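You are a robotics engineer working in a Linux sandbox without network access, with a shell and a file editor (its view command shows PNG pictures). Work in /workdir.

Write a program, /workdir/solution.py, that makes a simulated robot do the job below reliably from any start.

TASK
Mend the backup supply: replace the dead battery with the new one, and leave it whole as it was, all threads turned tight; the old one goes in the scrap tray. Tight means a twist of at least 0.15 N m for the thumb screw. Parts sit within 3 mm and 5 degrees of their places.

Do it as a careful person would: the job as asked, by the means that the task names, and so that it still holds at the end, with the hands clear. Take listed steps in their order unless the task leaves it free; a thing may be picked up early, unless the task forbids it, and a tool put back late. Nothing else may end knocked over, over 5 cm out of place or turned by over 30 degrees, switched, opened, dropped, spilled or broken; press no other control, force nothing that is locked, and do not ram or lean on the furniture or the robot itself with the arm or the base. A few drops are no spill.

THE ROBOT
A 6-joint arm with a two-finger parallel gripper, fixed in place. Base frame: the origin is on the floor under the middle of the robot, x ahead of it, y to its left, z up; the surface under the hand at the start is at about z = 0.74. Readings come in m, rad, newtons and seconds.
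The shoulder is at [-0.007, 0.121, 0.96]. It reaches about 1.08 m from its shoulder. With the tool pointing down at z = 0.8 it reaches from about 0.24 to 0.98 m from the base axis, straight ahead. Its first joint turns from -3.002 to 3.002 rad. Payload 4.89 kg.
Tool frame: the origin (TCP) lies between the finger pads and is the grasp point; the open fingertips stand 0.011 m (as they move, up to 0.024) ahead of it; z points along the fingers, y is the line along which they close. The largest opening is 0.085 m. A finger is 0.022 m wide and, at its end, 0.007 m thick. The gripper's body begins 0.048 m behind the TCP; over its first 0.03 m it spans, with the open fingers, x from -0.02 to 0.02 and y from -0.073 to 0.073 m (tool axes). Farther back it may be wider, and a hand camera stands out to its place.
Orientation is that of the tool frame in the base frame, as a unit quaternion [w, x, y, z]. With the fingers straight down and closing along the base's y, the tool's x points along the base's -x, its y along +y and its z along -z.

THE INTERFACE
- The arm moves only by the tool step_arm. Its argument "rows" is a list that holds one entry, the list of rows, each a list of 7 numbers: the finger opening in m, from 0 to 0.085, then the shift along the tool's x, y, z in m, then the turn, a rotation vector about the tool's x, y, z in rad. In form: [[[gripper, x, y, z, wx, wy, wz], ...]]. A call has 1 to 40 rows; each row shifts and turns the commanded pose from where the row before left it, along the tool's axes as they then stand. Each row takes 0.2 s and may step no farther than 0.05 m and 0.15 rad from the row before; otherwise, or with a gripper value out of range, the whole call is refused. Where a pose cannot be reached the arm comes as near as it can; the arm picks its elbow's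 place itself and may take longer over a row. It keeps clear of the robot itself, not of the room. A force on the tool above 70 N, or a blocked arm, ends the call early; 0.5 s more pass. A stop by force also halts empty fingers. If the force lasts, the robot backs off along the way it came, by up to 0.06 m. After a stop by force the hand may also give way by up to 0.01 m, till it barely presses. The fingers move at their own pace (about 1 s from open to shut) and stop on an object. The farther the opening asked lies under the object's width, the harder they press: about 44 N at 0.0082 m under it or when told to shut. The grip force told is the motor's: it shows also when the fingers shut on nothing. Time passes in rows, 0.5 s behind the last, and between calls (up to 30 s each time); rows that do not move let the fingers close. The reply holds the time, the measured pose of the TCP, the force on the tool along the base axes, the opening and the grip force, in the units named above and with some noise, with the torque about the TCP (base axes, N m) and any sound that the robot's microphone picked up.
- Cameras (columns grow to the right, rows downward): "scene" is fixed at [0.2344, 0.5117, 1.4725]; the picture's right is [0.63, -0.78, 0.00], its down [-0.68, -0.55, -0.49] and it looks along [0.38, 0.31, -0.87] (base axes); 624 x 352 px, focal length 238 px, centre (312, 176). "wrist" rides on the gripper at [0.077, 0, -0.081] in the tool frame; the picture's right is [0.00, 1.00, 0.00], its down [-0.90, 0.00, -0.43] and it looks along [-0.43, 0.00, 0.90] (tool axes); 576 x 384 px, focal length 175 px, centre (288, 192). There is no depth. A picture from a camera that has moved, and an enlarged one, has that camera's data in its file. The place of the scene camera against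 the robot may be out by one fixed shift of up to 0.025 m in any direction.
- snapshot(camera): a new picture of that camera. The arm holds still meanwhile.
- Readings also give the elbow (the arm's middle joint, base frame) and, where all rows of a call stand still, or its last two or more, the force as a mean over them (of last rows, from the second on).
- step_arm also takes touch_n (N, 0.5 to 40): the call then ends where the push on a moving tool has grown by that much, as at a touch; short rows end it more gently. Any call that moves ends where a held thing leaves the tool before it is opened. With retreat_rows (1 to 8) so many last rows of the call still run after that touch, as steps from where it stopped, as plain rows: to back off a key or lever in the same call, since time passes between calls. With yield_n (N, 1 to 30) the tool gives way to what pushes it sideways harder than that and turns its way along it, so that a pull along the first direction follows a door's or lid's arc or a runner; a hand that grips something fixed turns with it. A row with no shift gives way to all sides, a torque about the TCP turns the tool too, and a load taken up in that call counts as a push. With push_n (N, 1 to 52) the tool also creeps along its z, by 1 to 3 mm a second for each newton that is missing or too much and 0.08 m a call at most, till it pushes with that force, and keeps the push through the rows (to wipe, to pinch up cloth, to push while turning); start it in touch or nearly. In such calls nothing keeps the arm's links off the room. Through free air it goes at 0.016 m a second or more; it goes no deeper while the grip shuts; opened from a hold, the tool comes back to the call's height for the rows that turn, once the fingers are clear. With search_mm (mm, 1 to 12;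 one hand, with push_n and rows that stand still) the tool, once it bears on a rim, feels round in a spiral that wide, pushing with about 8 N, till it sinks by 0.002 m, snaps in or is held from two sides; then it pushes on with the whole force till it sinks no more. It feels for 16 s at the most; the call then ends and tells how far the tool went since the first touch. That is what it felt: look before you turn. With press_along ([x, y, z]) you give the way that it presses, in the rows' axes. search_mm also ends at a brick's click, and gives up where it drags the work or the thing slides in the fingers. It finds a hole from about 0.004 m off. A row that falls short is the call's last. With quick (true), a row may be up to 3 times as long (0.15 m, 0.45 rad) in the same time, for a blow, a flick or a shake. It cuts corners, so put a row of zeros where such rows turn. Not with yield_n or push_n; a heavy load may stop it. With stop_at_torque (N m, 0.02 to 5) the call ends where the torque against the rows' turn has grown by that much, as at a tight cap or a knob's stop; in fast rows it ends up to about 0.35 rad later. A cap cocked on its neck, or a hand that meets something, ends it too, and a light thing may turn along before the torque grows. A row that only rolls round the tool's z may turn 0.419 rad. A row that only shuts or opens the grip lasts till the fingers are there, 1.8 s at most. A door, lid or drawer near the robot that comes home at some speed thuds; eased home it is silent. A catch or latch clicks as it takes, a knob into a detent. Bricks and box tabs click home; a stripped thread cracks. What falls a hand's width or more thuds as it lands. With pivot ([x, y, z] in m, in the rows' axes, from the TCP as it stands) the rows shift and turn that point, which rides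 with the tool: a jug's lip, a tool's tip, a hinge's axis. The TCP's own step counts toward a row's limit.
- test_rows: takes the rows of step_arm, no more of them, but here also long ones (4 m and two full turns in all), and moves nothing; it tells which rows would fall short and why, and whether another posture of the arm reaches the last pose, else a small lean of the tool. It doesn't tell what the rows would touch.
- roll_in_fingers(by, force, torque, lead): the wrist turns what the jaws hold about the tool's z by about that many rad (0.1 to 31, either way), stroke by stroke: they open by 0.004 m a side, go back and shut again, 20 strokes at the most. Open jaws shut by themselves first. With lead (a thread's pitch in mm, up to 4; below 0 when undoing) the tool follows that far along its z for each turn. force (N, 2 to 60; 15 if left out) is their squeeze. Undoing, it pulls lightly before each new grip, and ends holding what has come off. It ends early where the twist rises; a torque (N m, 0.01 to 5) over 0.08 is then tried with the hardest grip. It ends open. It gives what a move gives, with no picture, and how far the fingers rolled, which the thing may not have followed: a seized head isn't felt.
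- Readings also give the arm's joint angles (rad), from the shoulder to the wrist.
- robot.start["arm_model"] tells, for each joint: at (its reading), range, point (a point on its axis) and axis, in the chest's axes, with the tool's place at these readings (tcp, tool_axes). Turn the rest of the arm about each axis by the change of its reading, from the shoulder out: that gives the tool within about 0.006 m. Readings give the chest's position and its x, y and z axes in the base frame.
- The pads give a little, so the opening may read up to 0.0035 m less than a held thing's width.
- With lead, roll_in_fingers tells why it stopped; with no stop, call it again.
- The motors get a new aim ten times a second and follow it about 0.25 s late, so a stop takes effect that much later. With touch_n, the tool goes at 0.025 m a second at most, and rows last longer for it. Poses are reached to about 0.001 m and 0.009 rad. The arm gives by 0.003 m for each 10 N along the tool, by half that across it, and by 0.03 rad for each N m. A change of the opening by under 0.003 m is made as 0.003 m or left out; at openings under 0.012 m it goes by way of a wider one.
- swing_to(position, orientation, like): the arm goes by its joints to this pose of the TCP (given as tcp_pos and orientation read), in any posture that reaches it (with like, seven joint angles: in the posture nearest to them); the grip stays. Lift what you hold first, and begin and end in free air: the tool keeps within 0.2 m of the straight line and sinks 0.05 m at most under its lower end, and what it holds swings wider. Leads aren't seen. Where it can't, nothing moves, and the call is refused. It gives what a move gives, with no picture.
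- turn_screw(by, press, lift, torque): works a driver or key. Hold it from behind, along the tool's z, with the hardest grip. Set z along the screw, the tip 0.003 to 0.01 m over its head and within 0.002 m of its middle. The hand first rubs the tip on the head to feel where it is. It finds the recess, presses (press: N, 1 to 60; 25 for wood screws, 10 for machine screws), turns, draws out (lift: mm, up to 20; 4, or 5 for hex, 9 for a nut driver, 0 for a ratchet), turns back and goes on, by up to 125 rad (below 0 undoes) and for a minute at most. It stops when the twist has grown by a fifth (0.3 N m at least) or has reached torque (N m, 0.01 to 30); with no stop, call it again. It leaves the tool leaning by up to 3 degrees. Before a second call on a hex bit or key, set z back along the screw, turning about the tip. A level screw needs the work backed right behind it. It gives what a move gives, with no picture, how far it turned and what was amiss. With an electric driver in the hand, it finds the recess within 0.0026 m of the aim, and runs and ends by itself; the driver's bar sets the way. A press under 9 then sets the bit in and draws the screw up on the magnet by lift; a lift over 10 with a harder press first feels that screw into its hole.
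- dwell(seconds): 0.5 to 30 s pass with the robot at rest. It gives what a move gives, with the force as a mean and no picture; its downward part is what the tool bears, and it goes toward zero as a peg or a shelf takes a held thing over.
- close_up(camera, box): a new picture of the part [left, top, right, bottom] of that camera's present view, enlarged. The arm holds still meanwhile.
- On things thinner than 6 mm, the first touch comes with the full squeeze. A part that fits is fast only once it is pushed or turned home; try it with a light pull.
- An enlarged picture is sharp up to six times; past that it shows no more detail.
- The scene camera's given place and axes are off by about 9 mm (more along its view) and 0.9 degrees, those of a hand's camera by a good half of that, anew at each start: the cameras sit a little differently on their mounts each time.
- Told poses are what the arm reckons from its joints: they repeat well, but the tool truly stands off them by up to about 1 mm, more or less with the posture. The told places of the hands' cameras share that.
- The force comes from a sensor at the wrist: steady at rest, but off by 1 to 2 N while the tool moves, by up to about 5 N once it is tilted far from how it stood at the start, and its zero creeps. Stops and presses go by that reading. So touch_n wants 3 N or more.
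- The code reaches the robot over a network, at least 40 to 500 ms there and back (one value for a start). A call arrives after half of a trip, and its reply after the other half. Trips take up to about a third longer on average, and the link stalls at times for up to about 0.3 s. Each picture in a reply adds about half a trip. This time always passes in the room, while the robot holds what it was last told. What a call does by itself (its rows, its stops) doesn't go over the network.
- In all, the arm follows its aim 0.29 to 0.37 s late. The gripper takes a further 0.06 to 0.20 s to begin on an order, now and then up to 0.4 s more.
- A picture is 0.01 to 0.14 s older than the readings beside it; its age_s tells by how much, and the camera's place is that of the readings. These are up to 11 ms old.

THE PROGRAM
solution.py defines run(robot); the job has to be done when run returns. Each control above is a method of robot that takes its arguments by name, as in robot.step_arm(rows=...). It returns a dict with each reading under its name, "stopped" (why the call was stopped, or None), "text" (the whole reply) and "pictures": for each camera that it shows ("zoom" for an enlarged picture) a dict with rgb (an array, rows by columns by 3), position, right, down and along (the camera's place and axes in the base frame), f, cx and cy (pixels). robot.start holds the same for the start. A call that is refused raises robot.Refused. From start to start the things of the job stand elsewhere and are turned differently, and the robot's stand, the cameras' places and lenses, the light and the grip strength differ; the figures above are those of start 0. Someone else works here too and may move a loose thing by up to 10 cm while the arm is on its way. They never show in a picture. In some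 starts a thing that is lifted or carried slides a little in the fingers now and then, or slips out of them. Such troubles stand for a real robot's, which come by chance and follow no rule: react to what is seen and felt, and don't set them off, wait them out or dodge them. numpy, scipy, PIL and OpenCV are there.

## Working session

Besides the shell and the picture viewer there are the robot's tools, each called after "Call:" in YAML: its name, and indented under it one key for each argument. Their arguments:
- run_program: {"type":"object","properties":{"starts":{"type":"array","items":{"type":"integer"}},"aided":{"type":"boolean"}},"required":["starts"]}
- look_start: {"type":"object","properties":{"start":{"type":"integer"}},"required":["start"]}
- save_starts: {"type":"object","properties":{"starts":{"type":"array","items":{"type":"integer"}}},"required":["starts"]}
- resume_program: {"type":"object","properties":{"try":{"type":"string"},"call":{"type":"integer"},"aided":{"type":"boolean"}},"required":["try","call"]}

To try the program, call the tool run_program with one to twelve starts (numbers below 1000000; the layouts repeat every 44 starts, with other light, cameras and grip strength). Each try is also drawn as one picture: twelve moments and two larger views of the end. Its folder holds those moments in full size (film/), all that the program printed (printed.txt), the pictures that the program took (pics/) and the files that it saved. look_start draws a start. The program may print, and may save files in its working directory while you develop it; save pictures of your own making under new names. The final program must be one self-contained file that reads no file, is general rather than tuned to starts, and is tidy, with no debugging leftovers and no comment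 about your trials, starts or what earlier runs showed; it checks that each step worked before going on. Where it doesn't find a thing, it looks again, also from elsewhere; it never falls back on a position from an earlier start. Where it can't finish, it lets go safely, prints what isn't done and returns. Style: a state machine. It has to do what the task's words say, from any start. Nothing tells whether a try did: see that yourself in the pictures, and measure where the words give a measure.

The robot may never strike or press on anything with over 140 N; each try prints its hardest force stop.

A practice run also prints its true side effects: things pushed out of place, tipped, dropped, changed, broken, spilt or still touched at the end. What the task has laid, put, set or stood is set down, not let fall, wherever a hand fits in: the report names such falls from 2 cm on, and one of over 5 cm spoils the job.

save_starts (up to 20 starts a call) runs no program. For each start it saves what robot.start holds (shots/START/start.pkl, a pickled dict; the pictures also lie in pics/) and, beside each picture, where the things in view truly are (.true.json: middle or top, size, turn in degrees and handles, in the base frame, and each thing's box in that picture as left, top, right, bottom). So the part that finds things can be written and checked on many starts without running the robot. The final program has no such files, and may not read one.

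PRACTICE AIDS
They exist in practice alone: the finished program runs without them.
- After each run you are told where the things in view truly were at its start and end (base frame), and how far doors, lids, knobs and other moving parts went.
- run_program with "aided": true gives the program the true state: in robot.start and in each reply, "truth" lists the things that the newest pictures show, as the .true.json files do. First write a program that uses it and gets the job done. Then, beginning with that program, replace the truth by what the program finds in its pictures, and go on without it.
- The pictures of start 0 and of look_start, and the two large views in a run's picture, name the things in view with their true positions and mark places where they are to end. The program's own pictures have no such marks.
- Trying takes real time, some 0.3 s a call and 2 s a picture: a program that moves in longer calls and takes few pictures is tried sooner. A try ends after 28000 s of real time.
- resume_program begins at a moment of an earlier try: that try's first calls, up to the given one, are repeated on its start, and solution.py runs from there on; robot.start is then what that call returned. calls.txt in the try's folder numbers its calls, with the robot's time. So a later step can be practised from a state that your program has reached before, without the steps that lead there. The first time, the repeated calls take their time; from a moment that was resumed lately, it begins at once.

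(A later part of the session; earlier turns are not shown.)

```bash
cd /workdir && cat src/f_*.py src/g_*.py
```

```text
# ---------------------------------------------------------------- planning

STEEPEST = 63 * DEG
RISE, MOST_LEAN = 90, 24
APPROACH = 32
STOPOVER = (220, -70)

# Source and goal are poses of a part; the holder is the part that the goal lies in, if any.
Plan = namedtuple("Plan", "source grip goal holder")


class Planner:
    """Chooses grips, and places to put things down."""

    def __init__(self, arm, scene):
        self.arm, self.scene = arm, scene

    def stance(self, part, pose, grips):
        """The tool's pose for each grip of a part, leant where it would be out of reach."""
        pivot = moved(pose, part.pinches[0].point)
        return self.arm.reach.leaned(pose @ grips, pivot, RISE, MOST_LEAN)

    def costs(self, part, grips, pose, ground):
        """How awkward each grip is with the part at a pose; infinite where it can't be had."""
        own = np.array([grip.pose for grip in grips])
        tools = self.stance(part, pose, own)
        slants = slant(-tools[:, :3, 2])
        leans = length((tools - pose @ own)[:, :3, 2])
        overhangs = ramp(np.abs(tools[:, 0] @ [100, 0, -70, 1]), 340, 440)
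        costs = slants + 0.3 * slants ** 2 + 2 * leans + 0.2 * overhangs
        costs += 0.1 * ramp(np.abs(self.arm.reach.posture(tools)[2]), 2.4, 2.9)
        possible = (slants < STEEPEST) & self.arm.reach.allows(tools, RISE)
        gaps = np.array([(round(grip.pinch.width), grip.opening) for grip in grips])
        for shut, opening in np.unique(gaps[possible], axis=0):
            alike = possible & (gaps == (shut, opening)).all(1)
            points = np.vstack([hand(shut).wire, hand(opening).wire,
                                hand(opening).corners - Z * APPROACH])
            possible[alike] = ground.headroom(tools[alike], points, 1) > 1.2
        return np.where(possible, costs, np.inf)

    def pickups(self, part, ground, failed):
        """The ways to take a part up as it lies, each as: its pose, a grip, the cost."""
        grips = part.grips
        penalties = np.array([grip.cost for grip in grips])
        for bad in failed:
            penalties += [0.6 * (grip.pinch is bad.pinch
                                 and grip.pose[:3, 0] @ bad.pose[:3, 0] > 0.9) for grip in grips]
        for pose in part.twins(self.scene.poses[part], most=12):
            costs = self.costs(part, grips, pose, ground) + penalties
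            leant = inverse(pose) @ self.stance(part, pose, np.array([g.pose for g in grips]))
            for i in np.flatnonzero(costs < np.inf):
                yield pose, grips[i]._replace(pose=leant[i]), costs[i]

    def plan(self, part, goals, holder, failed):
        """A grip that takes a part to one of the goals, or else to a place on the way there."""
        ground = self.scene.ground(part)
        ways = list(self.pickups(part, ground, failed))
        if not ways:
            self.scene.forget(part)
            raise Setback(f"the fingers cannot get at the {part.name}")
        sources, pickups, first = zip(*ways)

        def table(grips, poses, fitting=False):
            costs = np.array([self.costs(part, grips, pose, ground) for pose in poses])
            return np.where([not fitting or part.fits_by(grip) for grip in grips], costs, np.inf)

        totals = first + table(pickups, goals, holder is BASE)
        totals += np.linspace(0, 0.1, len(goals))[:, None]
        if totals.min() == np.inf:
            last = table(part.grips, goals[::len(goals) // 8 + 1], holder is BASE).min(0)
            goals, holder = self.stopovers(part), None
            between = table(part.grips, goals) + [grip.cost for grip in part.grips]
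            onward = (between + last).min(1)
            onward = np.minimum(onward, 2 + (between + (between + onward[:, None]).min(0)).min(1))
            totals = first + table(pickups, goals) + onward[:, None]
        if totals.min() == np.inf:
            raise Setback(f"no grip turns the {part.name} the right way up")
        goal, way = np.unravel_index(totals.argmin(), totals.shape)
        return Plan(sources[way], pickups[way], goals[goal], holder)

    def free_place(self, part, footprint, wish, margins):
        """The place nearest to a wish where a footprint lies on bare board with room round it."""
        places = disc(wish, 600, 10)
        points = places[:, None] + footprint
        ground = self.scene.ground(part)
        on_board = (ground.heights(points) == 0).all(1)
        for margin in margins:
            free = places[on_board & (ground.heights(points, margin) == 0).all(1)]
            if len(free):
                return shift(*free[length(free - wish).argmin()])
        raise Setback(f"there is no room to put the {part.name} down")

    def parking(self, part, wish):
        """An upright pose on the board, turned as in the unit."""
        pose = part.resting(part.rests[0], heading(part.home))
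        corners = moved(pose, part.shape.corners)[:, :2]
        lines = np.linspace(corners.min(0) - 8, corners.max(0) + 8, 9)
        footprint = np.stack(np.meshgrid(*lines.T), -1).reshape(-1, 2)
        return [self.free_place(part, footprint, wish, [16]) @ pose]

    def stopovers(self, part):
        """Poses in the open in which a part can be left while the grip is changed."""
        place = self.free_place(part, disc((0, 0), max(40, 0.8 * part.shape.radius), 20),
                                STOPOVER, [50, 35, 20, 10])
        return [place @ part.resting(up, yaw * DEG)
                for up in part.rests for yaw in range(0, 360, 45)]

    def aside(self, part, grip):
        """The stopover that is easiest with the grip that the part is held in."""
        ground = self.scene.ground(part)
        return min(self.stopovers(part), key=lambda pose: self.costs(part, [grip], pose, ground)[0])

    def in_tray(self, part):
        """Upright poses on the tray's floor, the ones in the middle first."""
        offsets = sorted(itertools.product((0, -17, 17), (0, -24, 24)), key=length)
        poses = [shift(*offset, TRAY_FLOOR) @ part.resting(Z, (yaw + half) * DEG)
                 for offset in offsets for yaw in (0, -20, 20, -35, 35) for half in (0, 180)]
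        return [self.scene.poses[TRAY] @ pose for pose in poses
                if np.all(np.abs(moved(pose, part.shape.corners)[:, :2]) < TRAY_INSIDE - 6)]


# ---------------------------------------------------------------- handling

# How far above its home a part first meets the unit, the push in N that takes it home,
# and how far from home it may then seem to be.
Fit = namedtuple("Fit", "entry push slack")
FITS = {NEW: Fit(31, 12, 2.5), LINK: Fit(8, 30, 2), CLAMP: Fit(7, 30, 2),
        COVER: Fit(9, 10, 1.5), SCREW: Fit(8, 4, 1.8)}
NUDGES = [(0, 0), (0, 0), (1.3, 0), (-1.3, 0), (0, 1.3), (0, -1.3)]
GIVE = 0.3
COVER_PASSAGE = shift(-160, -28) @ turn(Z * 18 * DEG)


class Handler:
    """Takes parts up and puts them down."""

    def __init__(self, arm, scene, planner):
        self.arm, self.scene, self.planner = arm, scene, planner
        self.failed = {}
        self.grip = None

    def bring(self, part, goals, arrived, holder=None):
        """Move a part until a look shows that it has arrived; a holder is what it goes into."""
        for _ in range(6):
            self.scene.find(part)
            if arrived():
                return
            plan = self.planner.plan(part, goals(), holder, self.failed.get(part, []))
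            self.scene.poses[part] = plan.source
            if self.straddle(part, plan.grip):
                self.lift(part)
                if not self.put(plan.goal, plan.holder):
                    self.put(self.planner.aside(part, plan.grip))
                    raise Setback(f"the place for the {part.name} does not take it")
        if part not in self.scene.poses or not arrived():
            raise Setback(f"the {part.name} does not come to lie as it should")

    def straddle(self, part, grip):
        """Bring the open fingers round a part, unless a last look shows it elsewhere."""
        arm, scene = self.arm, self.scene
        believed, arm.opening = scene.poses[part], grip.opening
        tool = self.planner.stance(part, believed, grip.pose)
        arm.travel(tool @ shift(z=-APPROACH), scene.ground())
        if not (scene.glance(part) and scene.is_at(part, believed, 6, 6 / part.shape.radius)):
            return False
        self.grip, tool = grip, self.planner.stance(part, scene.poses[part], grip.pose)
        arm.settle(tool @ shift(z=-APPROACH))
        if arm.follow([tool], 3, touch=5) or arm.settle(tool):
            self.miss(part, "the fingers met something")
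        return True

    def miss(self, part, reason):
        self.failed.setdefault(part, []).append(self.grip)
        self.scene.forget(part)
        raise Setback(f"{reason} at the {part.name}")

    def holding(self):
        return (abs(self.arm.gap - self.grip.pinch.width) < 3.5
                and self.arm.reading["gripper_force"] > 8)

    def lift(self, part):
        """Shut the fingers on a part and draw it straight up."""
        arm, pinch = self.arm, self.grip.pinch
        arm.set_opening(max(pinch.width - 14, 0))
        if not self.holding():
            self.miss(part, "the grip is wrong")
        in_hand = inverse(arm.pose) @ self.scene.poses.pop(part)
        axis, point = in_hand[:3, :3] @ pinch.axis, moved(in_hand, pinch.point)
        if self.grip.is_square:
            in_hand = turn_about(point, aligning(axis, Y * np.sign(axis[1]))) @ in_hand
        arm.load, arm.in_hand = part, shift(y=-point[1]) @ in_hand
        pull = 6 if part is SCREW else 30
        if arm.rise(14, 2, pull) and arm.rise(10, 1, pull):
            raise Stuck(f"the {part.name} did not come along")
        self.failed.pop(part, None)
        self.check_load()
        if moved(arm.in_hand, pinch.point)[2] > point[2] + 4:
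            raise Setback(f"the {part.name} has slid towards the fingertips")

    def tool_for(self, goal):
        """The tool's pose that has the held part at a goal, its lowest point no lower."""
        arm = self.arm
        tool = self.planner.stance(arm.load, goal, inverse(arm.in_hand))
        return shift(z=arm.load.foot(goal) - arm.load.foot(tool @ arm.in_hand)) @ tool

    def check_load(self):
        spreads = PINCHED if self.grip.is_square else LEANING
        if not (self.holding() and self.scene.measure_load(spreads)):
            raise Setback(f"the {self.arm.load.name} is not in the fingers as it was")

    def hover(self, goal):
        """Take the held part to just above a goal."""
        arm, ground = self.arm, self.scene.ground()
        height = CLEARANCE - ground.headroom(goal[None], arm.load.shape.wire, 8)[0]
        arm.travel(shift(z=height) @ self.tool_for(goal), ground)

    def carry_over(self, goal):
        """Hover over a goal, and correct for how the part is seen to sit in the fingers there.

        The cover passes lengthwise over the unit and clear of the tray, so that no edge
        would roll it over if it fell.
        """
        arm, passage = self.arm, self.scene.home(COVER) @ COVER_PASSAGE
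        ends = sorted(pose[0, 3] for pose in (arm.pose @ arm.in_hand, goal))
        if arm.load is COVER and ends[0] < passage[0, 3] < ends[1]:
            self.hover(passage)
        self.hover(goal)
        self.check_load()
        self.hover(goal)

    def lower(self, tool, entry, push):
        """Go down onto a tool pose, slowly from the entry on; tells how many mm are missing."""
        arm = self.arm
        above = shift(z=entry + 4) @ tool
        if not (arm.follow([above], 4, touch=5) or arm.settle(above)):
            arm.rise(-entry - 7 - 2 * GIVE * push, 1 + entry / 30, push)
        if not self.holding():
            raise Setback(f"the {arm.load.name} has left the fingers")
        return arm.pose[2, 3] - tool[2, 3]

    def put(self, goal, holder=None):
        """Leave the held part at a goal, unless the place won't take it.

        One picture may confirm that the part is there; anything else calls for a proper look.
        """
        scene, part = self.scene, self.arm.load
        self.carry_over(goal)
        if holder is TRAY:
            believed = scene.poses[TRAY]
            if not (scene.glance(TRAY) and scene.is_at(TRAY, believed, 6)):
                return False
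        if not (self.fit(goal) if holder is BASE else self.set_down(goal)):
            return False
        self.let_go()
        if scene.glance(part, LEANING) and not scene.is_at(part, goal, angle=3 * DEG):
            scene.forget(part)
        return True

    def set_down(self, goal):
        """Lower the held part onto a goal; if something is in the way, note that."""
        missing = self.lower(self.tool_for(goal), 0, 7)
        if missing > 8:
            self.scene.obstacles.append((box(40, 40, (0, 1)), shift(*goal[:2, 3])))
        return missing <= 8

    def fit(self, home):
        """Push the held part home, trying again close by where it bears on a rim."""
        arm, fit = self.arm, FITS[self.arm.load]
        for nudge in NUDGES:
            tool = self.tool_for(shift(*nudge) @ home)
            arm.settle(shift(z=arm.aim[2, 3] - tool[2, 3]) @ tool)
            missing = self.lower(tool, fit.entry, fit.push)
            if -3.5 < missing < fit.slack or "snap" in arm.reading["text"]:
                return True
            arm.rise(8, 3)
            self.check_load()
        return False

    def let_go(self):
        """Open the fingers and draw them back."""
        arm = self.arm
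        if arm.load:
            self.scene.poses[arm.load] = arm.pose @ arm.in_hand
        arm.set_opening(self.grip.opening)
        arm.load = self.grip = None
        arm.follow([arm.aim @ shift(z=-APPROACH)], 12)

    def recover(self):
        """Get the hand empty and clear, wherever it is."""
        arm, part = self.arm, self.arm.load
        if part:
            arm.act("dwell", seconds=1)
            if self.holding():
                arm.rise(TABLE_Z - part.foot(arm.pose @ arm.in_hand), 2, touch=6)
        if self.grip:
            self.let_go()
        if part:
            self.scene.forget(part)


# ---------------------------------------------------------------- the job

PARKING = {COVER: (-230, -65), SCREW: (-60, -115), LINK: (25, -105), CLAMP: (100, -105)}
THREAD_LEAD = 0.8
LOOSENING_TORQUE, TIGHTENING_TORQUE, SURELY_TIGHT = 0.5, 0.35, 0.25
TRIES_PER_STATE = 6


class State(enum.Enum):
    """The states in their usual order, each with what is to be done in it."""
    SURVEY = "find the supply and the new battery"
    LOOSEN_SCREW = "undo the thumb screw"
    REMOVE_SCREW = "lay the thumb screw aside"
    REMOVE_COVER = "take the cover off"
    REMOVE_CLAMP = "take the clamp off"
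    REMOVE_LINK = "take the terminal link off"
    SCRAP_BATTERY = "put the dead battery in the scrap tray"
    FIT_BATTERY = "put the new battery in"
    FIT_LINK = "push the terminal link home"
    FIT_CLAMP = "push the clamp home"
    FIT_COVER = "put the cover on"
    FIT_SCREW = "set the thumb screw on its thread"
    TIGHTEN_SCREW = "tighten the thumb screw"
    INSPECT = "check the finished work"
    DONE = "nothing"


class Job:
    """The state machine. Each state's method does and checks its step, and names the next."""

    def __init__(self, robot):
        self.arm = Arm(robot)
        self.scene = Scene(self.arm)
        self.planner = Planner(self.arm, self.scene)
        self.handler = Handler(self.arm, self.scene, self.planner)
        self.state = State.SURVEY
        self.tries = dict.fromkeys(State, 0)

    def run(self):
        while self.state is not State.DONE and self.tries[self.state] < TRIES_PER_STATE:
            self.tries[self.state] += 1
            try:
                if self.state is not State.SURVEY:
                    self.scene.follow_unit()
                self.state = getattr(self, self.state.name.lower())()
            except Setback as setback:
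                print(f"Setback while trying to {self.state.value}: {setback}.")
                self.handler.recover()
        self.arm.rise(max(200 - self.arm.pose[2, 3], 0))
        states = list(State)
        left = [state.value for state in states[states.index(self.state):-1]]
        print(f"Not done: {'; '.join(left)}." if left else "The supply is mended.")

    def survey(self):
        self.scene.find_bench()
        self.scene.calibrate()
        self.scene.find(NEW)
        return State.LOOSEN_SCREW

    def loosen_screw(self):
        """The undone screw is left standing in its hole, to be taken by a handier grip."""
        if "come off" not in self.roll_screw(-1, LOOSENING_TORQUE):
            raise Setback("the thumb screw has not come off its thread")
        self.arm.opening = 15
        self.arm.follow([shift(z=-14) @ self.arm.aim @ turn(Z * -5 * DEG)], 1, touch=3)
        self.handler.let_go()
        self.scene.poses[SCREW] = self.scene.home(SCREW)
        return State.REMOVE_SCREW

    def remove_screw(self):
        try:
            self.park(SCREW)
        except Stuck:
            self.handler.recover()
            self.scene.poses[SCREW] = self.scene.home(SCREW)
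            return State.LOOSEN_SCREW
        return State.REMOVE_COVER

    def remove_cover(self):
        self.scene.confirm(TRAY)
        self.park(COVER)
        return State.FIT_COVER if self.scene.is_home(NEW) else State.REMOVE_CLAMP

    def remove_clamp(self):
        self.park(CLAMP)
        return State.REMOVE_LINK

    def remove_link(self):
        self.park(LINK)
        return State.SCRAP_BATTERY

    def scrap_battery(self):
        self.scene.confirm(TRAY)
        self.handler.bring(DEAD, lambda: self.planner.in_tray(DEAD), self.is_scrapped, TRAY)
        return State.INSPECT if self.scene.is_home(NEW) else State.FIT_BATTERY

    def fit_battery(self):
        self.fit(NEW)
        return State.FIT_LINK

    def fit_link(self):
        self.fit(LINK)
        return State.FIT_CLAMP

    def fit_clamp(self):
        self.fit(CLAMP)
        return State.FIT_COVER

    def fit_cover(self):
        self.fit(COVER)
        return State.FIT_SCREW

    def fit_screw(self):
        self.fit(SCREW)
        return State.TIGHTEN_SCREW

    def tighten_screw(self):
        stopped = self.roll_screw(1, TIGHTENING_TORQUE)
        slip = re.search(r"at about ([\d.]+) N m", stopped)
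        if not ("torque asked for" in stopped or (slip and float(slip[1]) >= SURELY_TIGHT)):
            raise Setback("the thumb screw has not come tight")
        self.handler.let_go()
        self.scene.poses[SCREW] = self.scene.poses[BASE] @ TIGHT_SCREW
        return State.INSPECT

    def inspect(self):
        for part in (SCREW, COVER, TRAY, DEAD):
            self.scene.confirm(part)
        if not (self.scene.is_at(SCREW, self.scene.poses[BASE] @ TIGHT_SCREW)
                and self.scene.is_home(COVER)):
            return State.LOOSEN_SCREW
        if not self.is_scrapped():
            return State.SCRAP_BATTERY
        self.scene.stand_over(Y * -100, 300)
        return State.DONE

    def park(self, part):
        """Put a part down in the open on the board."""
        def is_parked():
            pose = self.scene.poses[part]
            around = self.scene.ground(part).heights(moved(pose, part.shape.wire), 12)
            return pose[2, :3] @ part.rests[0] > np.cos(10 * DEG) and around.max() <= 0

        self.handler.bring(part, lambda: self.planner.parking(part, PARKING[part]), is_parked)

    def fit(self, part):
        """Put a part in its place in the unit."""
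        home = self.scene.home(part)
        self.handler.bring(part, lambda: part.twins(home, most=12),
                           lambda: self.scene.is_home(part), BASE)
        self.scene.poses[part] = home

    def is_scrapped(self):
        pose = inverse(self.scene.poses[TRAY]) @ self.scene.poses[DEAD]
        inside = np.all(np.abs(moved(pose, DEAD.shape.corners)[:, :2]) < TRAY_INSIDE + 3)
        return inside and pose[2, 3] < TRAY_FLOOR + 31

    def roll_screw(self, way, torque):
        """Roll the screw in the fingers until something ends that; tells what did."""
        arm = self.arm
        self.handler.grip = grip = SCREW.grips[0]
        tool = shift(*self.scene.poses[SCREW][:3, 3]) @ turn(Z * -90 * DEG) @ grip.pose
        arm.opening = grip.opening
        arm.travel(tool @ shift(z=-APPROACH), self.scene.ground())
        if arm.follow([tool], 3, touch=5):
            raise Setback("the fingers met something at the thumb screw")
        for _ in range(6):
            arm.settle(shift(z=arm.aim[2, 3] - tool[2, 3]) @ tool)
            stopped = arm.act("roll_in_fingers", by=31 * way, lead=THREAD_LEAD * way, torque=torque)
            if stopped:
                return stopped
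        return ""


def run(robot):
    Job(robot).run()
```

```bash
cd /workdir && cat dev/debug.py; cat dev/w.sh; cat dev/ed.py; cat dev/x_exp.py; cat dev/x_drop.py; cat dev/show.py; cat dev/pp.py; ls runs | tail -30
```

```text
# ======== development only
import pickle, time, traceback
np.set_printoptions(precision=2, suppress=True, linewidth=200)
_D = {}
def _say(*a):
    print(*a, file=_D['txt'], flush=True)
def _v(a): return "(" + " ".join("%g" % (round(x, 1) + 0) for x in a) + ")"
def _desc(T):
    return f"{_v(T[:3,3])} y{heading(T)/DEG:.1f} u{_v(T[2,:2 if abs(T[2,2])>.9 and T[2,2]>0 or T[2,2]<-.999 else 3]*100)}"
class _Cap(Exception): pass
class _Log:
    def __init__(s, robot):
        s.robot = robot; s.start = robot.start; s.Refused = robot.Refused; s.n = 0
        s.f = open('log.pkl', 'wb'); s.put('start', {}, robot.start); s.truth = {}
    def put(s, n, k, r):
        r = dict(r); r['pictures'] = {c: dict(p, rgb=cv2.imencode('.png', np.asarray(p['rgb'], np.uint8))[1]) for c, p in r.get('pictures', {}).items()}
        j = _D.get('job')
        if j: r['state'] = dict(bench=j.arm.bench, lens=j.scene.lens, poses={p.name: T for p, T in j.scene.poses.items()}, clues={p.name: T for p, T in j.scene.clues.items()}, load=j.arm.load and j.arm.load.name, in_hand=j.arm.in_hand, opening=j.arm.opening)
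        pickle.dump((n, k, r), s.f); s.f.flush()
    def __getattr__(s, n):
        def call(**k):
            r = getattr(s.robot, n)(**k); s.n += 1; s.put(n, k, r)
            if r.get('pictures'): s.truth = {t['name']: t for t in r.get('truth') or []}
            if r.get('t', 0) > float(OPT.get('cap', 1700)): raise _Cap
            if 'tcp_pos' in r:
                a = _D['job'].arm; old = a.reading; a.reading = r; T = a.pose; a.reading = old
                extra = [l[:120] for l in r['text'].split('\n') if l.split(':')[0] not in ('t', 'tcp_pos', 'orientation', 'force', 'moment', 'finger_gap', 'gripper_force', 'joint angles', 'elbow', 'chest position', 'chest axes', "joints allow a turn about the tool's z of", 'mean force')]
                _say(f"  {s.n} {n[:4]}{len(k['rows'][0]) if 'rows' in k else ''}{'T%g' % k['touch_n'] if 'touch_n' in k else ''} t={r['t']} {_desc(T)} F{_v(a.bench[:3,:3].T@r['force'])} gap={r['finger_gap']*1000:.1f}/{r['gripper_force']}", *extra)
            return r
        return call
def _true(part):
    t = next((t for n, t in _D['log'].truth.items() if part.name in n and 'centre' in t), None)
    if not t: return ''
    B = _D['job'].arm.bench
    return f" TRUE {_v(moved(inverse(B), np.array(t['centre'])*1000))} yaw {t['yaw']-heading(B)/DEG:.1f} tilt {t.get('tilt')}"
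def _hook(cls, name, after):
    f = getattr(cls, name)
    def g(*a, **k):
        t0 = time.process_time(); r = f(*a, **k); after(r, time.process_time() - t0, *a); return r
    setattr(cls, name, g)
_mn = match_near
def match_near(shape, pose, views, *a, **k):
    t0 = time.process_time(); m = _mn(shape, pose, views, *a, **k)
    part = next(p for p in (DEAD, NEW, LINK, CLAMP, COVER, SCREW, TRAY, BASE) if p.shape is shape)
    _say(f"SEE {_D['log'].n} {part.name} x{len(views)} q={m.quality:.2f} {_desc(m.pose)} d{_v(m.pose[:3,3]-pose[:3,3])} a{_v(turn_between(pose,m.pose)/DEG)} {time.process_time()-t0:.1f}s" + _true(part))
    pickle.dump((_D['log'].n, part.name, len(views), pose, m.pose, m.quality, a), _D['see']); _D['see'].flush()
    return m
_hook(Planner, 'plan', lambda r, t, s, part, *a: _say(f"PLAN {part.name} grip {_desc(r.grip.pose)} open {r.grip.opening} goal {_desc(r.goal)} {t:.1f}s"))
_hook(Scene, 'calibrate', lambda r, t, s: _say(f"CAL lens {s.lens[:3]} {s.lens[3:6]/DEG} {s.lens[6]:.4f} bench {_desc(s.arm.bench)} {heading(s.arm.bench)/DEG:.2f}"))
for _s in State:
    if hasattr(Job, _s.name.lower()):
        def _wrap(f, name):
            def g(self):
                _say(f"STATE {name} after call {_D['log'].n}")
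                if name == OPT.get('stop'): return State.DONE
                try: return f(self)
                except Setback as e:
                    _say('SETBACK', e); raise
            return g
        setattr(Job, _s.name.lower(), _wrap(getattr(Job, _s.name.lower()), _s.name))
def _begin(robot):
    _D['txt'] = open('debug.txt', 'w'); _D['see'] = open('see.pkl', 'wb')
    log = _D['log'] = _Log(robot)
    if 'resume' in OPT:
        import base64
        start, st, n = pickle.loads(base64.b64decode(OPT['resume']))
        start['pictures']['wrist']['rgb'] = np.zeros((384, 576, 3))
        log.start = start; log.n = n
    job = _D['job'] = Job(log)
    if 'resume' in OPT:
        parts = {p.name: p for p in (DEAD, NEW, LINK, CLAMP, COVER, SCREW, TRAY, BASE)}
        job.arm.set_bench(st['bench']); job.scene.lens = st['lens']; job.arm.opening = st['opening']
        job.scene.poses = {BASE: np.eye(4), **{parts[k]: T for k, T in st['poses'].items()}}; job.scene.clues.update({parts[k]: T for k, T in st.get('clues', {}).items()})
        job.arm.act('dwell', seconds=0.5)
    return job
def run(robot):
    job = _begin(robot)
    if 'state' in OPT: job.state = State[OPT['state']]
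    try: job.run()
    except _Cap: print('TIME CAP')
# w.sh RUN FROM TO [lines]
awk "/STATE $2/,/STATE $3/" /workdir/runs/$1/debug.txt | sed 's/thumb screw/S/; s/ t=[0-9.]*//; s/ [0-9.]*s TRUE/ T/; s/stopped in row \([0-9]*\): the force.*/touch\1/; s/ yaw [-0-9.]*//' | cut -c1-150 | head -${4:-30}
def edit(fn,*pairs):
    import glob
    fn=glob.glob(f'/workdir/src/{fn}_*.py')[0] if len(fn)==1 else fn
    s=open(fn).read()
    for p in pairs:
        if len(p)==3:
            assert s.count(p[0])==1,(fn,p[0],s.count(p[0]))
            i=s.index(p[0]); j=s.index(p[1],i) if p[1] else len(s); s=s[:i]+p[2]+s[j:]
        else:
            assert s.count(p[0])==1,(fn,p[0],s.count(p[0]))
            s=s.replace(*p)
    open(fn,'w').write(s)
_act = Arm.act
def _act2(self, control, **k):
    d = _D.get('drop')
    if d is not None and control == 'step_arm' and self.load and 'touch_n' not in k:
        rows = k['rows'][0]
        if d < len(rows):
            _D['drop'] = None; o = self.opening
            rows = rows[:d] + [[(o + 30) / 1000, *r[1:]] for r in (rows + [[0] * 7] * 3)[d:d + 3]]
            self.reading = self.ask(control, rows=[rows]); self.aim = self.pose
            _D['at'] = _v((self.pose @ self.in_hand)[:3, 3].round())
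            self.set_opening(o + 30); self.set_opening(o)
            raise Setback('inject')
        _D['drop'] = d - len(rows)
    return _act(self, control, **k)
Arm.act = _act2
def _where(job):
    job.scene.stand_over(np.array([-200, -150, 0.]), 480)
    out = {}
    for cam in ('wrist', 'scene'):
        job.arm.ask('snapshot', camera=cam)
        for p in (SCREW, COVER):
            t = next((t for n, t in _D['log'].truth.items() if p.name in n), None)
            if t: out[p] = (moved(inverse(job.arm.bench), np.array(t['centre']) * 1000).round(), t.get('tilt'))
    return out
def _expA(self):
    rng = np.random.default_rng(int(abs(self.scene.lens[0]) * 1e6))
    self.scene.confirm(TRAY)
    for i in range(6):
        move = self.fit if i % 2 else self.park
        _D['drop'] = int(rng.integers(10, 24) if i % 2 else rng.integers(2, 15)); _D['at'] = None
        try: self.with_screw(move)
        except Setback as e: self.handler.recover()
        _D['drop'] = None
        w = _where(self); s, c = w.get(SCREW), w.get(COVER)
        rides = s and c and abs(length(s[0] - c[0]) - 72.5) < 4 and abs(s[1] - c[1]) < 12
        print(f"{'in' if i % 2 else 'out'}{_D['at']}", 'ok;' if rides else f"screw {s and (_v(s[0]), s[1])} cover {c and (_v(c[0]), c[1])}", end=' ')
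        if not rides: break
        for _ in range(3):
            try:
                self.scene.follow_unit(); self.with_screw(move); break
            except Setback as e:
                self.handler.recover(); print('[', str(e)[:30], ']', end='')
        else: break
    raise _Cap
def _expB(self):
    rng = np.random.default_rng(int(abs(self.scene.lens[0]) * 1e6))
    arm = self.arm
    self.handler.straddle(SCREW, SCREW.grips[0]); arm.set_opening(10); arm.rise(18, 3)
    arm.follow([shift(x=-50) @ arm.aim], 20)
    h = rng.uniform(0, 50); arm.rise(-h, 20); arm.set_opening(40); arm.rise(50)
    s = _where(self).get(SCREW); print(f'from {92-h:.0f}', s and (_v(s[0]), s[1]))
    raise _Cap
Job.remove_cover = _expA if OPT.get('exp') == 'A' else _expB
_hv = Handler.hover
def _hover(self, goal):
    arm = self.arm; part = arm.load
    if 'rng' not in _D:
        _D['rng'] = np.random.default_rng(int(abs(self.scene.lens[0]) * 1e6) + int(OPT.get('seed', 0)))
        pool = [int(c) for c in OPT.get('pool', '01234567')]
        _D['which'] = set(_D['rng'].choice(pool, int(OPT.get('n', 2)), replace=False)); _D['seen'] = []
    rng, st = _D['rng'], _D['job'].state
    if st not in _D['seen'] and part is not SCREW:
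        _D['seen'].append(st)
        if len(_D['seen']) - 1 in _D['which']:
            ground = self.scene.ground()
            height = CLEARANCE - ground.headroom(goal[None], part.shape.wire, 8)[0]
            path = arm.route(shift(z=height) @ self.tool_for(goal), ground)
            arm.follow(path[:rng.integers(3, len(path) - 1)], 25)
            _say('INJECT', part.name, _desc(arm.pose @ arm.in_hand)); print('INJECT', part.name, _v((arm.pose @ arm.in_hand)[:3, 3].round()))
            o = arm.opening; arm.set_opening(min(85, o + 24)); arm.set_opening(o)
            raise Setback('')
    return _hv(self, goal)
Handler.hover = _hover
import builtins
def print(*a, **k):
    if 'file' not in k and str(a[0]).startswith('Setback'):
        a = [a[0].split(':', 1)[1]]
        if len(a[0]) < 4: return
    if 'file' not in k: a = [str(x)[:60] for x in a]
    builtins.print(*a, **k)
"""show.py run:call,call ... draws the fits"""
exec(open('/workdir/dev/t.py').read())
ims=[]
for a in sys.argv[1:]:
    run,ids=a.split(':'); L=runlog(run); S={s[0]:s for s in readsee(run)}
    for i in map(int,ids.split(',')):
        s=S.get(i) or (S.get(i+2) or S.get(i+3))
        if s and (s[0]==i or s[2]==2):
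            p=PARTS[s[1]]; v=logview(L,i,p); ims.append(label(drawq(v,p.shape,s[4]),f'{run} {i} q{quality(p.shape,s[4],v):.2f}'))
        else: ims.append(label(draw(logview(L,i),[]),f'{run} {i}'))
sheet(ims,3 if len(ims)>4 else 2,size=(576,384) if len(ims)>4 else (768,512))
"""pp.py RUN from to [n] : sheet of the saved pictures"""
exec(open('/workdir/dev/t.py').read())
run,a,b=sys.argv[1],int(sys.argv[2]),int(sys.argv[3]); n=int(sys.argv[4]) if len(sys.argv)>4 else 4
fs=[f for f in sorted(glob.glob(f'/workdir/runs/{run}/pics/*.png')) if a<=int(f.split('/')[-1].split('_')[0])<=b]
sheet([label(np.array(Image.open(f).convert('RGB')),f.split('/')[-1][:3]) for f in fs],n,size=(1800//n,1200//n))
029_start132
029_start133
029_start134
029_start135
030_start20
030_start21
030_start22
030_start23
030_start24
030_start25
030_start26
030_start27
030_start28
030_start29
030_start30
030_start31
031_start29
031_start30
032_start136
032_start137
032_start138
032_start139
032_start140
032_start141
032_start142
032_start143
033_start144
033_start145
033_start148
033_start176
```

```bash
cd /workdir && sh dev/w.sh 033_start145 FIT_SCREW TIGHTEN_SCREW 70; echo; sh dev/w.sh 033_start144 LOOSEN_SCREW REMOVE_COVER 60
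```

```text
STATE FIT_SCREW after call 206
PLAN S grip (-9 0 16.1) y0.0 u(50 0 -86.6) open 42 goal (-70.2 1.1 94.5) y150.0 u(0 0) 0.5s
  207 step12 (-60.5 -134.3 59.3) y-90.1 u(-41 0 -91.2) F(0.6 -1.6 -1) gap=42.4/0.1
SEE 208 S x1 q=0.97 (-60.1 -113.6 13) y-90.6 u(-81.2 0 58.4) d(0.2 0 0) a(0 0 -0.4) T (-60.6 -109.3 8.9) tilt 54
  209 step12T5 (-59.8 -120.9 29.7) y-90.6 u(-40.8 0.1 -91.3) F(0.6 -2.1 -1) gap=42.4/0.3
  210 step3 (-59.8 -120.9 29.7) y-90.6 u(-40.8 0.1 -91.3) F(0.7 -2.5 -1.2) gap=23.9/35.1
  211 step9T6 (-60.3 -121.6 43.7) y-90.6 u(-40.8 0.1 -91.3) F(0.7 -1.6 -1.6) gap=23.9/35.5
SEE 212 S x1 q=0.83 (-60.5 -115.5 27.3) y-88.9 u(-82.3 2.3 56.8) d(-0.3 -1.1 0.3) a(1.1 -1.4 -0.2) T (-59.9 -110 22.9) tilt 54
  213 step24 (-61.6 -5 130.5) y149.7 u(52.3 1.5 -85.2) F(1.6 -1.4 -1.4) gap=23.9/34.5
SEE 214 S x1 q=0.90 (-70.7 0.5 117) y150.1 u(-0.6 -0.2) d(-0.7 0 0.8) a(-0.2 -0.6 -0.1) T (-70.6 1 108.9) tilt 3
  215 step2 (-61.5 -5 129.4) y149.2 u(52.9 1.5 -84.8) F(1.1 -1.8 -1) gap=23.9/34.7
  216 step4T5 (-60.8 -5.5 120.1) y149.8 u(53 1.5 -84.8) F(1.8 -1.4 -0.4) gap=23.9/34.7
  217 step15T4 (-60.7 -5.1 112.3) y149.8 u(53 1.5 -84.8) F(2.4 -1.4 -0.1) gap=23.9/34.5 touch10
  218 step4 (-60.8 -5.2 119.7) y149.8 u(53 1.5 -84.8) F(2.4 -2.3 -1.6) gap=23.9/34.6
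SEE 219 S x1 q=0.86 (-70.1 0.1 106.5) y150.2 u(0 -0.5) d(-0.2 -0.3 0.2) a(0.1 -0.2 -0.1) T (-70.6 1 97.9) tilt 3
  220 step2 (-60.3 -4.4 119.6) y149.8 u(53 1.5 -84.8) F(2 -1.7 -1.3) gap=23.9/34.9
  221 step2T5 (-60.3 -4.4 119.6) y149.8 u(53 1.5 -84.8) F(1.6 -2 -1.2) gap=23.9/34.5
  222 step15T4 (-60.3 -4.8 112) y149.8 u(53 1.5 -84.8) F(1.9 -1.6 -0.4) gap=23.9/35.1 touch9
  223 step4 (-61 -4.6 119.5) y149.8 u(52.7 1.5 -85) F(1.8 -2 -1.1) gap=23.9/34.6
SEE 224 S x1 q=0.84 (-70.2 0.9 106.2) y150.1 u(-0.2 -0.6) d(0.2 0.2 -0.1) a(0.1 0 0) T (-70.6 1 97.9) tilt 3
  225 step2 (-59.7 -4 120.2) y149.0 u(52.8 0.7 -84.9) F(1.8 -1.6 -1.2) gap=23.9/35.3
  226 step2T5 (-59.7 -4 120.2) y149.5 u(52.8 0.6 -84.9) F(2.2 -1.6 -1.5) gap=23.9/34.7
  227 step15T4 (-59.7 -4.5 112) y149.5 u(52.8 0.6 -84.9) F(1.9 -2 -0.4) gap=23.9/35.0 touch10
  228 step4 (-59.6 -4.6 119.6) y149.5 u(52.8 0.6 -84.9) F(1.5 -1.2 -1.8) gap=23.9/35.2
SEE 229 S x1 q=0.87 (-68.9 0.8 106.4) y150.1 u(-0.1 0.1) d(-0.1 0 0.1) a(0.1 -0.1 0) T (-69.2 1 97.9) tilt 3
  230 step2 (-62 -4.5 119.7) y149.5 u(52.8 0.6 -84.9) F(2.4 -1.6 -1.6) gap=23.9/34.6
  231 step2T5 (-62 -4.5 119.7) y149.5 u(52.8 0.6 -84.9) F(2.3 -1.6 -1.2) gap=23.9/34.9
  232 step15T4 (-61.8 -4.7 114.9) y149.5 u(52.8 0.6 -84.9) F(2.4 -2 -0.3) gap=23.9/35.1 touch7
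  233 step4 (-62 -4.6 123) y149.5 u(52.8 0.6 -84.9) F(2 -2 -1.8) gap=23.9/35.0
SEE 234 S x1 q=0.89 (-71.4 0.5 110.1) y150.1 u(-1 0) d(0 -0.3 0.3) a(-0.2 -0.4 0) T (-72 1 101.9) tilt 3
  235 step2 (-61.1 -3 122.8) y149.5 u(53.6 0.4 -84.4) F(2 -2.4 -1.6) gap=23.9/34.8
  236 step2T5 (-60.9 -3.1 119.9) y149.5 u(53.6 0.4 -84.4) F(1.9 -1.5 -1.7) gap=23.9/34.6
  237 step15T4 (-60.1 -3.5 115) y149.5 u(53.6 0.4 -84.4) F(1.8 -1.8 -0.6) gap=23.9/34.7 touch7
  238 step4 (-60.6 -3.2 122.9) y149.5 u(53.6 0.4 -84.4) F(2.3 -1.5 -1.3) gap=23.9/35.0
SEE 239 S x1 q=0.85 (-69.9 2.2 109.7) y150.1 u(0.3 0.1) d(0.2 0.2 -0.3) a(0.1 0.1 0) T (-69.9 3.1 100.9) tilt 3
  240 step2 (-60.5 -5.4 122.8) y149.5 u(53.6 0.4 -84.4) F(1.6 -1.4 -1.3) gap=23.9/34.9
  241 step2T5 (-60.4 -5.2 119.5) y149.5 u(53.6 0.4 -84.4) F(1.6 -1.3 -1.1) gap=23.9/35.1
  242 step15T4 (-60.5 -5.7 111.8) y149.5 u(53.6 0.4 -84.4) F(2 -1.3 -0.4) gap=23.9/34.3 touch10
  243 step4 (-60.5 -5.7 119.7) y149.5 u(53.6 0.4 -84.4) F(2 -1.3 -1.8) gap=23.9/34.1
SEE 244 S x1 q=0.86 (-69.9 -0.4 106.3) y150.0 u(0.4 0) d(-0.1 -0.1 -0.2) a(0.1 0 0) T (-69.9 0.3 97.9) tilt 3
  245 step33 (209.1 -72.1 48.7) y-0.9 u(53.3 0.5 -84.6) F(-2.1 0.4 -0.4) gap=23.9/34.6
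  246 step2 (208.9 -69.6 46.2) y-0.9 u(53.3 0.5 -84.6) F(-1.7 -0.1 -0.2) gap=23.9/34.4
  247 step2 (208.9 -69.8 47.5) y-0.4 u(53.2 0.6 -84.7) F(-1.8 0.2 -0.3) gap=23.9/34.6
SEE 248 S x1 q=0.85 (218.7 -69.9 35) y0.9 u(-1.3 0.9) d(-0.9 -0.1 1) a(0.6 0.7 0.8) T (220.1 -70.1 25.9) tilt 3
  249 step2 (210.3 -69 46.6) y-1.2 u(54.7 1.5 -83.7) F(-1.8 0 -0.9) gap=23.9/34.8
  250 step4T5 (209.9 -70 35.3) y-1.2 u(54.7 1.5 -83.7) F(-2 0 0.2) gap=23.9/35.0
  251 step13T7 (210 -70.1 33.8) y-1.3 u(54.8 1.2 -83.6) F(-1.7 0.7 0.7) gap=23.9/34.9 touch7
  252 step3 (210 -70.1 33.8) y-1.3 u(54.8 1.2 -83.6) F(-2 0.1 0.1) gap=41.6/0.0
  253 step4 (192.2 -69 60.8) y-1.3 u(54.8 1.2 -83.6) F(-1.6 0.5 -0.7) gap=41.6/0.0
SEE 254 S x1 q=0.26 (210.6 -78.5 20.4) y1.4 u(-6 8.4) d(-9.4 -8 -1.1) a(4.7 3.9 1.5) T (198.9 -82.9 11.9) tilt 90
SETBACK the place for the S does not take it
  255 step18 (0.9 31.1 209.9) y-89.8 u(-0.1 0.2) F(0 -0.4 -0.6) gap=84.8/0.1
SEE 256 cover x1 q=0.92 (-0.1 1 57) y0.1 u(0 0.1) d(0 -0.1 0) a(0 0 0) T (0.1 1 64.9) tilt 0
STATE FIT_SCREW after call 256
  257 step11 (181.2 -95.6 202.9) y-90.0 u(-27.7 0.5 -96.1) F(0.4 -0.3 -0.7) gap=84.8/0.2
  259 step8 (260.7 -46.2 203) y-89.9 u(-0.3 0.1) F(-0.6 0.4 -1.1) gap=84.8/0.0
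SEE 260 S x2 q=0.38 (196.8 -83.4 18.2) y-6.6 u(-7.3 -3.8) d(-23.3 -13 -3.4) a(-2 4.7 -6.3) T (198.9 -82.9 11.9) tilt 90
SEE 260 S x2 q=0.00 (-70.1 1 94.5) y90.1 u(0 0) d(0 0 0) a(0 0 0) T (198.9 -82.9 11.9) tilt 90
  261 step9 (153.1 -62.1 105.7) y-89.9 u(-27.6 -0.1 -96.1) F(0.5 -0.9 -0.5) gap=84.8/0.0
  263 step8 (234 -37.4 96.2) y-90.0 u(-0.2 -0.1) F(0.3 0.3 -0.9) gap=84.8/0.0
SEE 264 S x2 q=0.72 (192.3 -80.6 13.3) y70.9 u(98.2 -19.1 0) d(-0.5 0.3 0.2) a(-8.2 4.5 -0.9) T (198.9 -82.9 11.9) tilt 90
SEE 264 S x2 q=0.74 (192.3 -80.6 13.2) y70.8 u(-95.6 -29.4 -0.1) d(-0.5 0.2 0.1) a(18.4 -4.5 -0.3) T (198.9 -82.9 11.9) tilt 90
SEE 264 S x2 q=0.66 (191.6 -80.4 13.4) y70.1 u(99.2 12.4 -0.1) d(-1.3 0.5 0.2) a(-4.5 3.4 -1.1) T (198.9 -82.9 11.9) tilt 90
SEE 264 S x2 q=0.67 (191.6 -80.4 13.3) y-118.3 u(-100 -1.7 -0.3) d(-1.3 0.5 0.1) a(1.4 1.5 -1.1) T (198.9 -82.9 11.9) tilt 90
PLAN S grip (16.9 0 6.7) y0.0 u(-94 0 -34.2) open 42 goal (220 -70 12.9) y0.0 u(81.2 0 58.4) 3.9s
  265 step15 (175.4 -74.4 59.9) y-19.4 u(34.3 0.1 -93.9) F(-1.6 1.1 -0.5) gap=42.4/0.2
SEE 266 S x1 q=0.75 (192 -80.5 13.2) y-20.8 u(100 0 0) d(-0.3 0.1 0) a(0 0 0) T (198.9 -82.9 11.9) tilt 90
  267 step12T5 (185.5 -78.6 30) y-19.4 u(34.1 0.2 -94) F(-1.4 0.4 0.1) gap=42.4/0.2
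  268 step3 (185.5 -78.6 30) y-18.8 u(34.2 0.1 -94) F(-1.6 0.3 0) gap=23.9/34.6
  269 step9T6 (185.4 -78.7 43.4) y-18.8 u(34.2 0.1 -94) F(-1.3 1 -1.2) gap=23.9/35.2

STATE LOOSEN_SCREW after call 24
  25 step8 (-70.3 0.6 140.7) y-90.0 u(-0.1 0.2) F(0.4 -0.4 0) gap=41.7/0.0
  26 step12T5 (-70.3 0.7 108.6) y-90.0 u(-0.1 0.2) F(0.3 -0.6 1.2) gap=41.7/0.1
  27 roll (-70.8 -0.3 112.2) y60.4 u(0.2 0.2) F(0.1 -0.1 0.5) gap=35.5/0.1 fingers rolled: -15.184 strokes: 6
  28 step20 (-70.9 -0.2 112.6) y-90.0 u(0.2 -0.4) F(-0.3 -0.7 0.3) gap=42.3/0.1
  29 roll (-70.1 0.1 114.3) y59.5 u(0 -1.4) F(-0.1 -0.6 -0.2) gap=35.5/0.1 fingers rolled: -15.184 strokes: 6
  30 step19 (-70.3 -0.4 114.4) y-89.8 u(-0.2 0.4) F(0.2 -0.5 0.6) gap=42.3/0.1
  31 roll (-70.5 0.1 120.8) y60.2 u(-0.4 -0.3) F(-0.3 -0.7 -0.2) gap=24.0/28.9 fingers rolled: -8.901 strokes: 4 stopped: it has come off its thread a
  32 step16T3 (-70.5 -0.1 115.8) y62.0 u(-0.4 -0.3) F(-0.1 -0.8 0.2) gap=24.0/28.9 touch7
  33 step3 (-70.6 0 115.8) y62.0 u(-0.4 -0.3) F(-0.1 -0.5 0.4) gap=42.3/0.2
  34 step4 (-70.5 0.2 147.9) y62.0 u(-0.4 -0.3) F(-0.2 -0.9 0.4) gap=42.3/0.0
  35 step24 (0.1 29.9 208.9) y-89.7 u(-0.1 -0.3) F(-0.2 -0.4 -0.2) gap=84.8/0.0
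SEE 36 cover x1 q=0.92 (-0.1 -0.2 56.9) y0.0 u(0 0) d(0 -0.2 -0.1) a(0 0 0) T (0.3 0.1 64.7) tilt 0
STATE REMOVE_SCREW after call 36
PLAN S grip (9 0 16.1) y180.0 u(50 0 -86.6) open 42 goal (-60 -115 12.9) y90.0 u(81.2 0 58.4) 0.7s
  37 step11 (-83.3 21.7 138.3) y-60.0 u(50 -0.3 -86.6) F(0.6 -1.8 1) gap=42.3/0.1
SEE 38 S x1 q=1.00 (-70 0.7 94.5) y128.0 u(0 0) d(0.1 0.9 0) a(0 0 8) T (-70.4 0.1 86.7) tilt 0
  39 step2 (-85.5 19.9 137.9) y-52.1 u(50.1 -0.1 -86.6) F(0.7 -1.6 0.5) gap=42.8/0.1
  40 step12T5 (-76.2 7.9 110.5) y-52.1 u(50.1 -0.1 -86.6) F(0.6 -1.8 1.4) gap=42.3/0.1
  41 step3 (-76.6 7.6 110.6) y-52.1 u(50 0 -86.6) F(-0.9 -2.8 1.4) gap=23.6/28.2
  42 step9T6 (-76.2 7.6 110.8) y-52.1 u(50.1 -0.1 -86.6) F(0.9 -0.9 0.8) gap=23.6/28.6 touch3
  43 step12T6 (-75.2 7.3 121) y-52.1 u(50.1 -0.1 -86.6) F(0.6 -1.1 0.3) gap=23.6/28.7
SEE 44 S x1 q=0.97 (-69.1 0.7 104.4) y127.9 u(-0.2 0.1) d(0.3 0.9 -0.5) a(-0.1 0 0) T (-69 0.1 97.7) tilt 0
  45 step15 (-59.8 -123.4 45.6) y-89.8 u(-40.8 0.2 -91.3) F(0.6 -0.1 0.1) gap=23.6/29.0
  46 step2 (-60.8 -123.3 45.4) y-89.7 u(-41.5 -0.1 -91) F(0.4 -0.2 -0.5) gap=23.6/28.6
SEE 47 S x1 q=0.92 (-60.4 -114.2 28.8) y90.3 u(81.4 0 58) d(-0.3 0.9 0.4) a(0.1 0 0) T (-60.5 -108.8 23.7) tilt 54
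  48 step2 (-60.9 -124 44.5) y-90.4 u(-40.7 0.2 -91.4) F(1.3 0.3 -0.5) gap=23.6/28.5
  49 step4T5 (-61 -124.2 34.4) y-89.8 u(-41.3 -0.1 -91.1) F(0.1 0.6 -0.2) gap=23.6/28.8
  50 step13T7 (-60.8 -124.5 29.9) y-89.8 u(-41.3 -0.1 -91.1) F(0.4 -0.1 0.6) gap=23.6/28.1 touch9
  51 step3 (-60.8 -124.3 29.9) y-89.8 u(-41.3 -0.1 -91.1) F(0.6 -0.1 -0.9) gap=41.7/0.2
  52 step4 (-60.9 -137.8 58.8) y-89.9 u(-41.5 -0.1 -91) F(0.4 0.1 -0.3) gap=41.7/0.1
SEE 53 S x1 q=1.00 (-60.4 -115.7 13.9) y79.9 u(85.3 8.6 51.5) d(-0.1 -0.3 0.6) a(4.5 4.8 -2.5) T (-60.5 -110.2 8.7) tilt 54
  54 step10 (-100.9 -140.9 202.9) y-90.0 u(-27.6 -0.5 -96.1) F(0.6 -0.2 -0.9) gap=85.2/0.1
  56 step8 (-20.3 -91.3 202.1) y-90.0 u(0 0.4) F(0.6 -0.7 0.5) gap=85.2/0.0
SEE 57 S x2 q=0.78 (-60.1 -116 12.6) y80.9 u(80.6 6.1 58.9) d(0.3 -0.4 -1.3) a(-5.1 -1.2 -2) T (-60.5 -110.2 8.7) tilt 54
  58 step9 (-99.9 -97.4 104.3) y-90.1 u(-27.6 -0.2 -96.1) F(0.2 -0.1 -0.3) gap=85.2/0.1
  60 step8 (-19.5 -73.3 94.4) y-90.1 u(-0.1 0.2) F(-0.1 -0.6 0.6) gap=85.2/0.1
  61 step2 (-19.2 -71.9 95.4) y-90.1 u(-0.1 0.2) F(-0.4 -0.5 0.2) gap=85.2/0.0
  62 step2 (-19.5 -73.1 95.4) y-90.1 u(-0.1 0.2) F(-0.1 -0.4 0.6) gap=85.2/0.0
SEE 63 S x2 q=0.85 (-60.2 -115.8 13.4) y88.4 u(80.6 1.9 59.1) d(0 0.2 0.8) a(-0.2 -2.4 4.3) T (-60.5 -110.2 8.7) tilt 54
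SEE 63 S x2 q=0.85 (-60.2 -115.8 13.4) y-91.6 u(-80.6 -2 59.1) d(0 0.2 0.8) a(-0.2 -2.4 4.3) T (-60.5 -110.2 8.7) tilt 54
SEE 63 S x2 q=0.52 (-60.2 -116.5 13.9) y88.4 u(81 -2.2 -58.6) d(0 -0.4 1.3) a(0.2 -2.3 4.4) T (-60.5 -110.2 8.7) tilt 54
SEE 63 S x2 q=0.53 (-60.2 -116.5 13.9) y-92.2 u(-80.8 2.5 -58.9) d(0 -0.4 1.3) a(0 -2.1 4.1) T (-60.5 -110.2 8.7) tilt 54
  64 step9 (0.2 29.3 208.7) y-90.1 u(-0.1 0.2) F(0 -1 -0.1) gap=85.2/0.1
SEE 65 cover x1 q=0.93 (0.4 0 57) y0.1 u(0 0) d(0.5 0.2 0) a(0 0 0) T (0.3 0.1 64.7) tilt 0
STATE REMOVE_COVER after call 65
```

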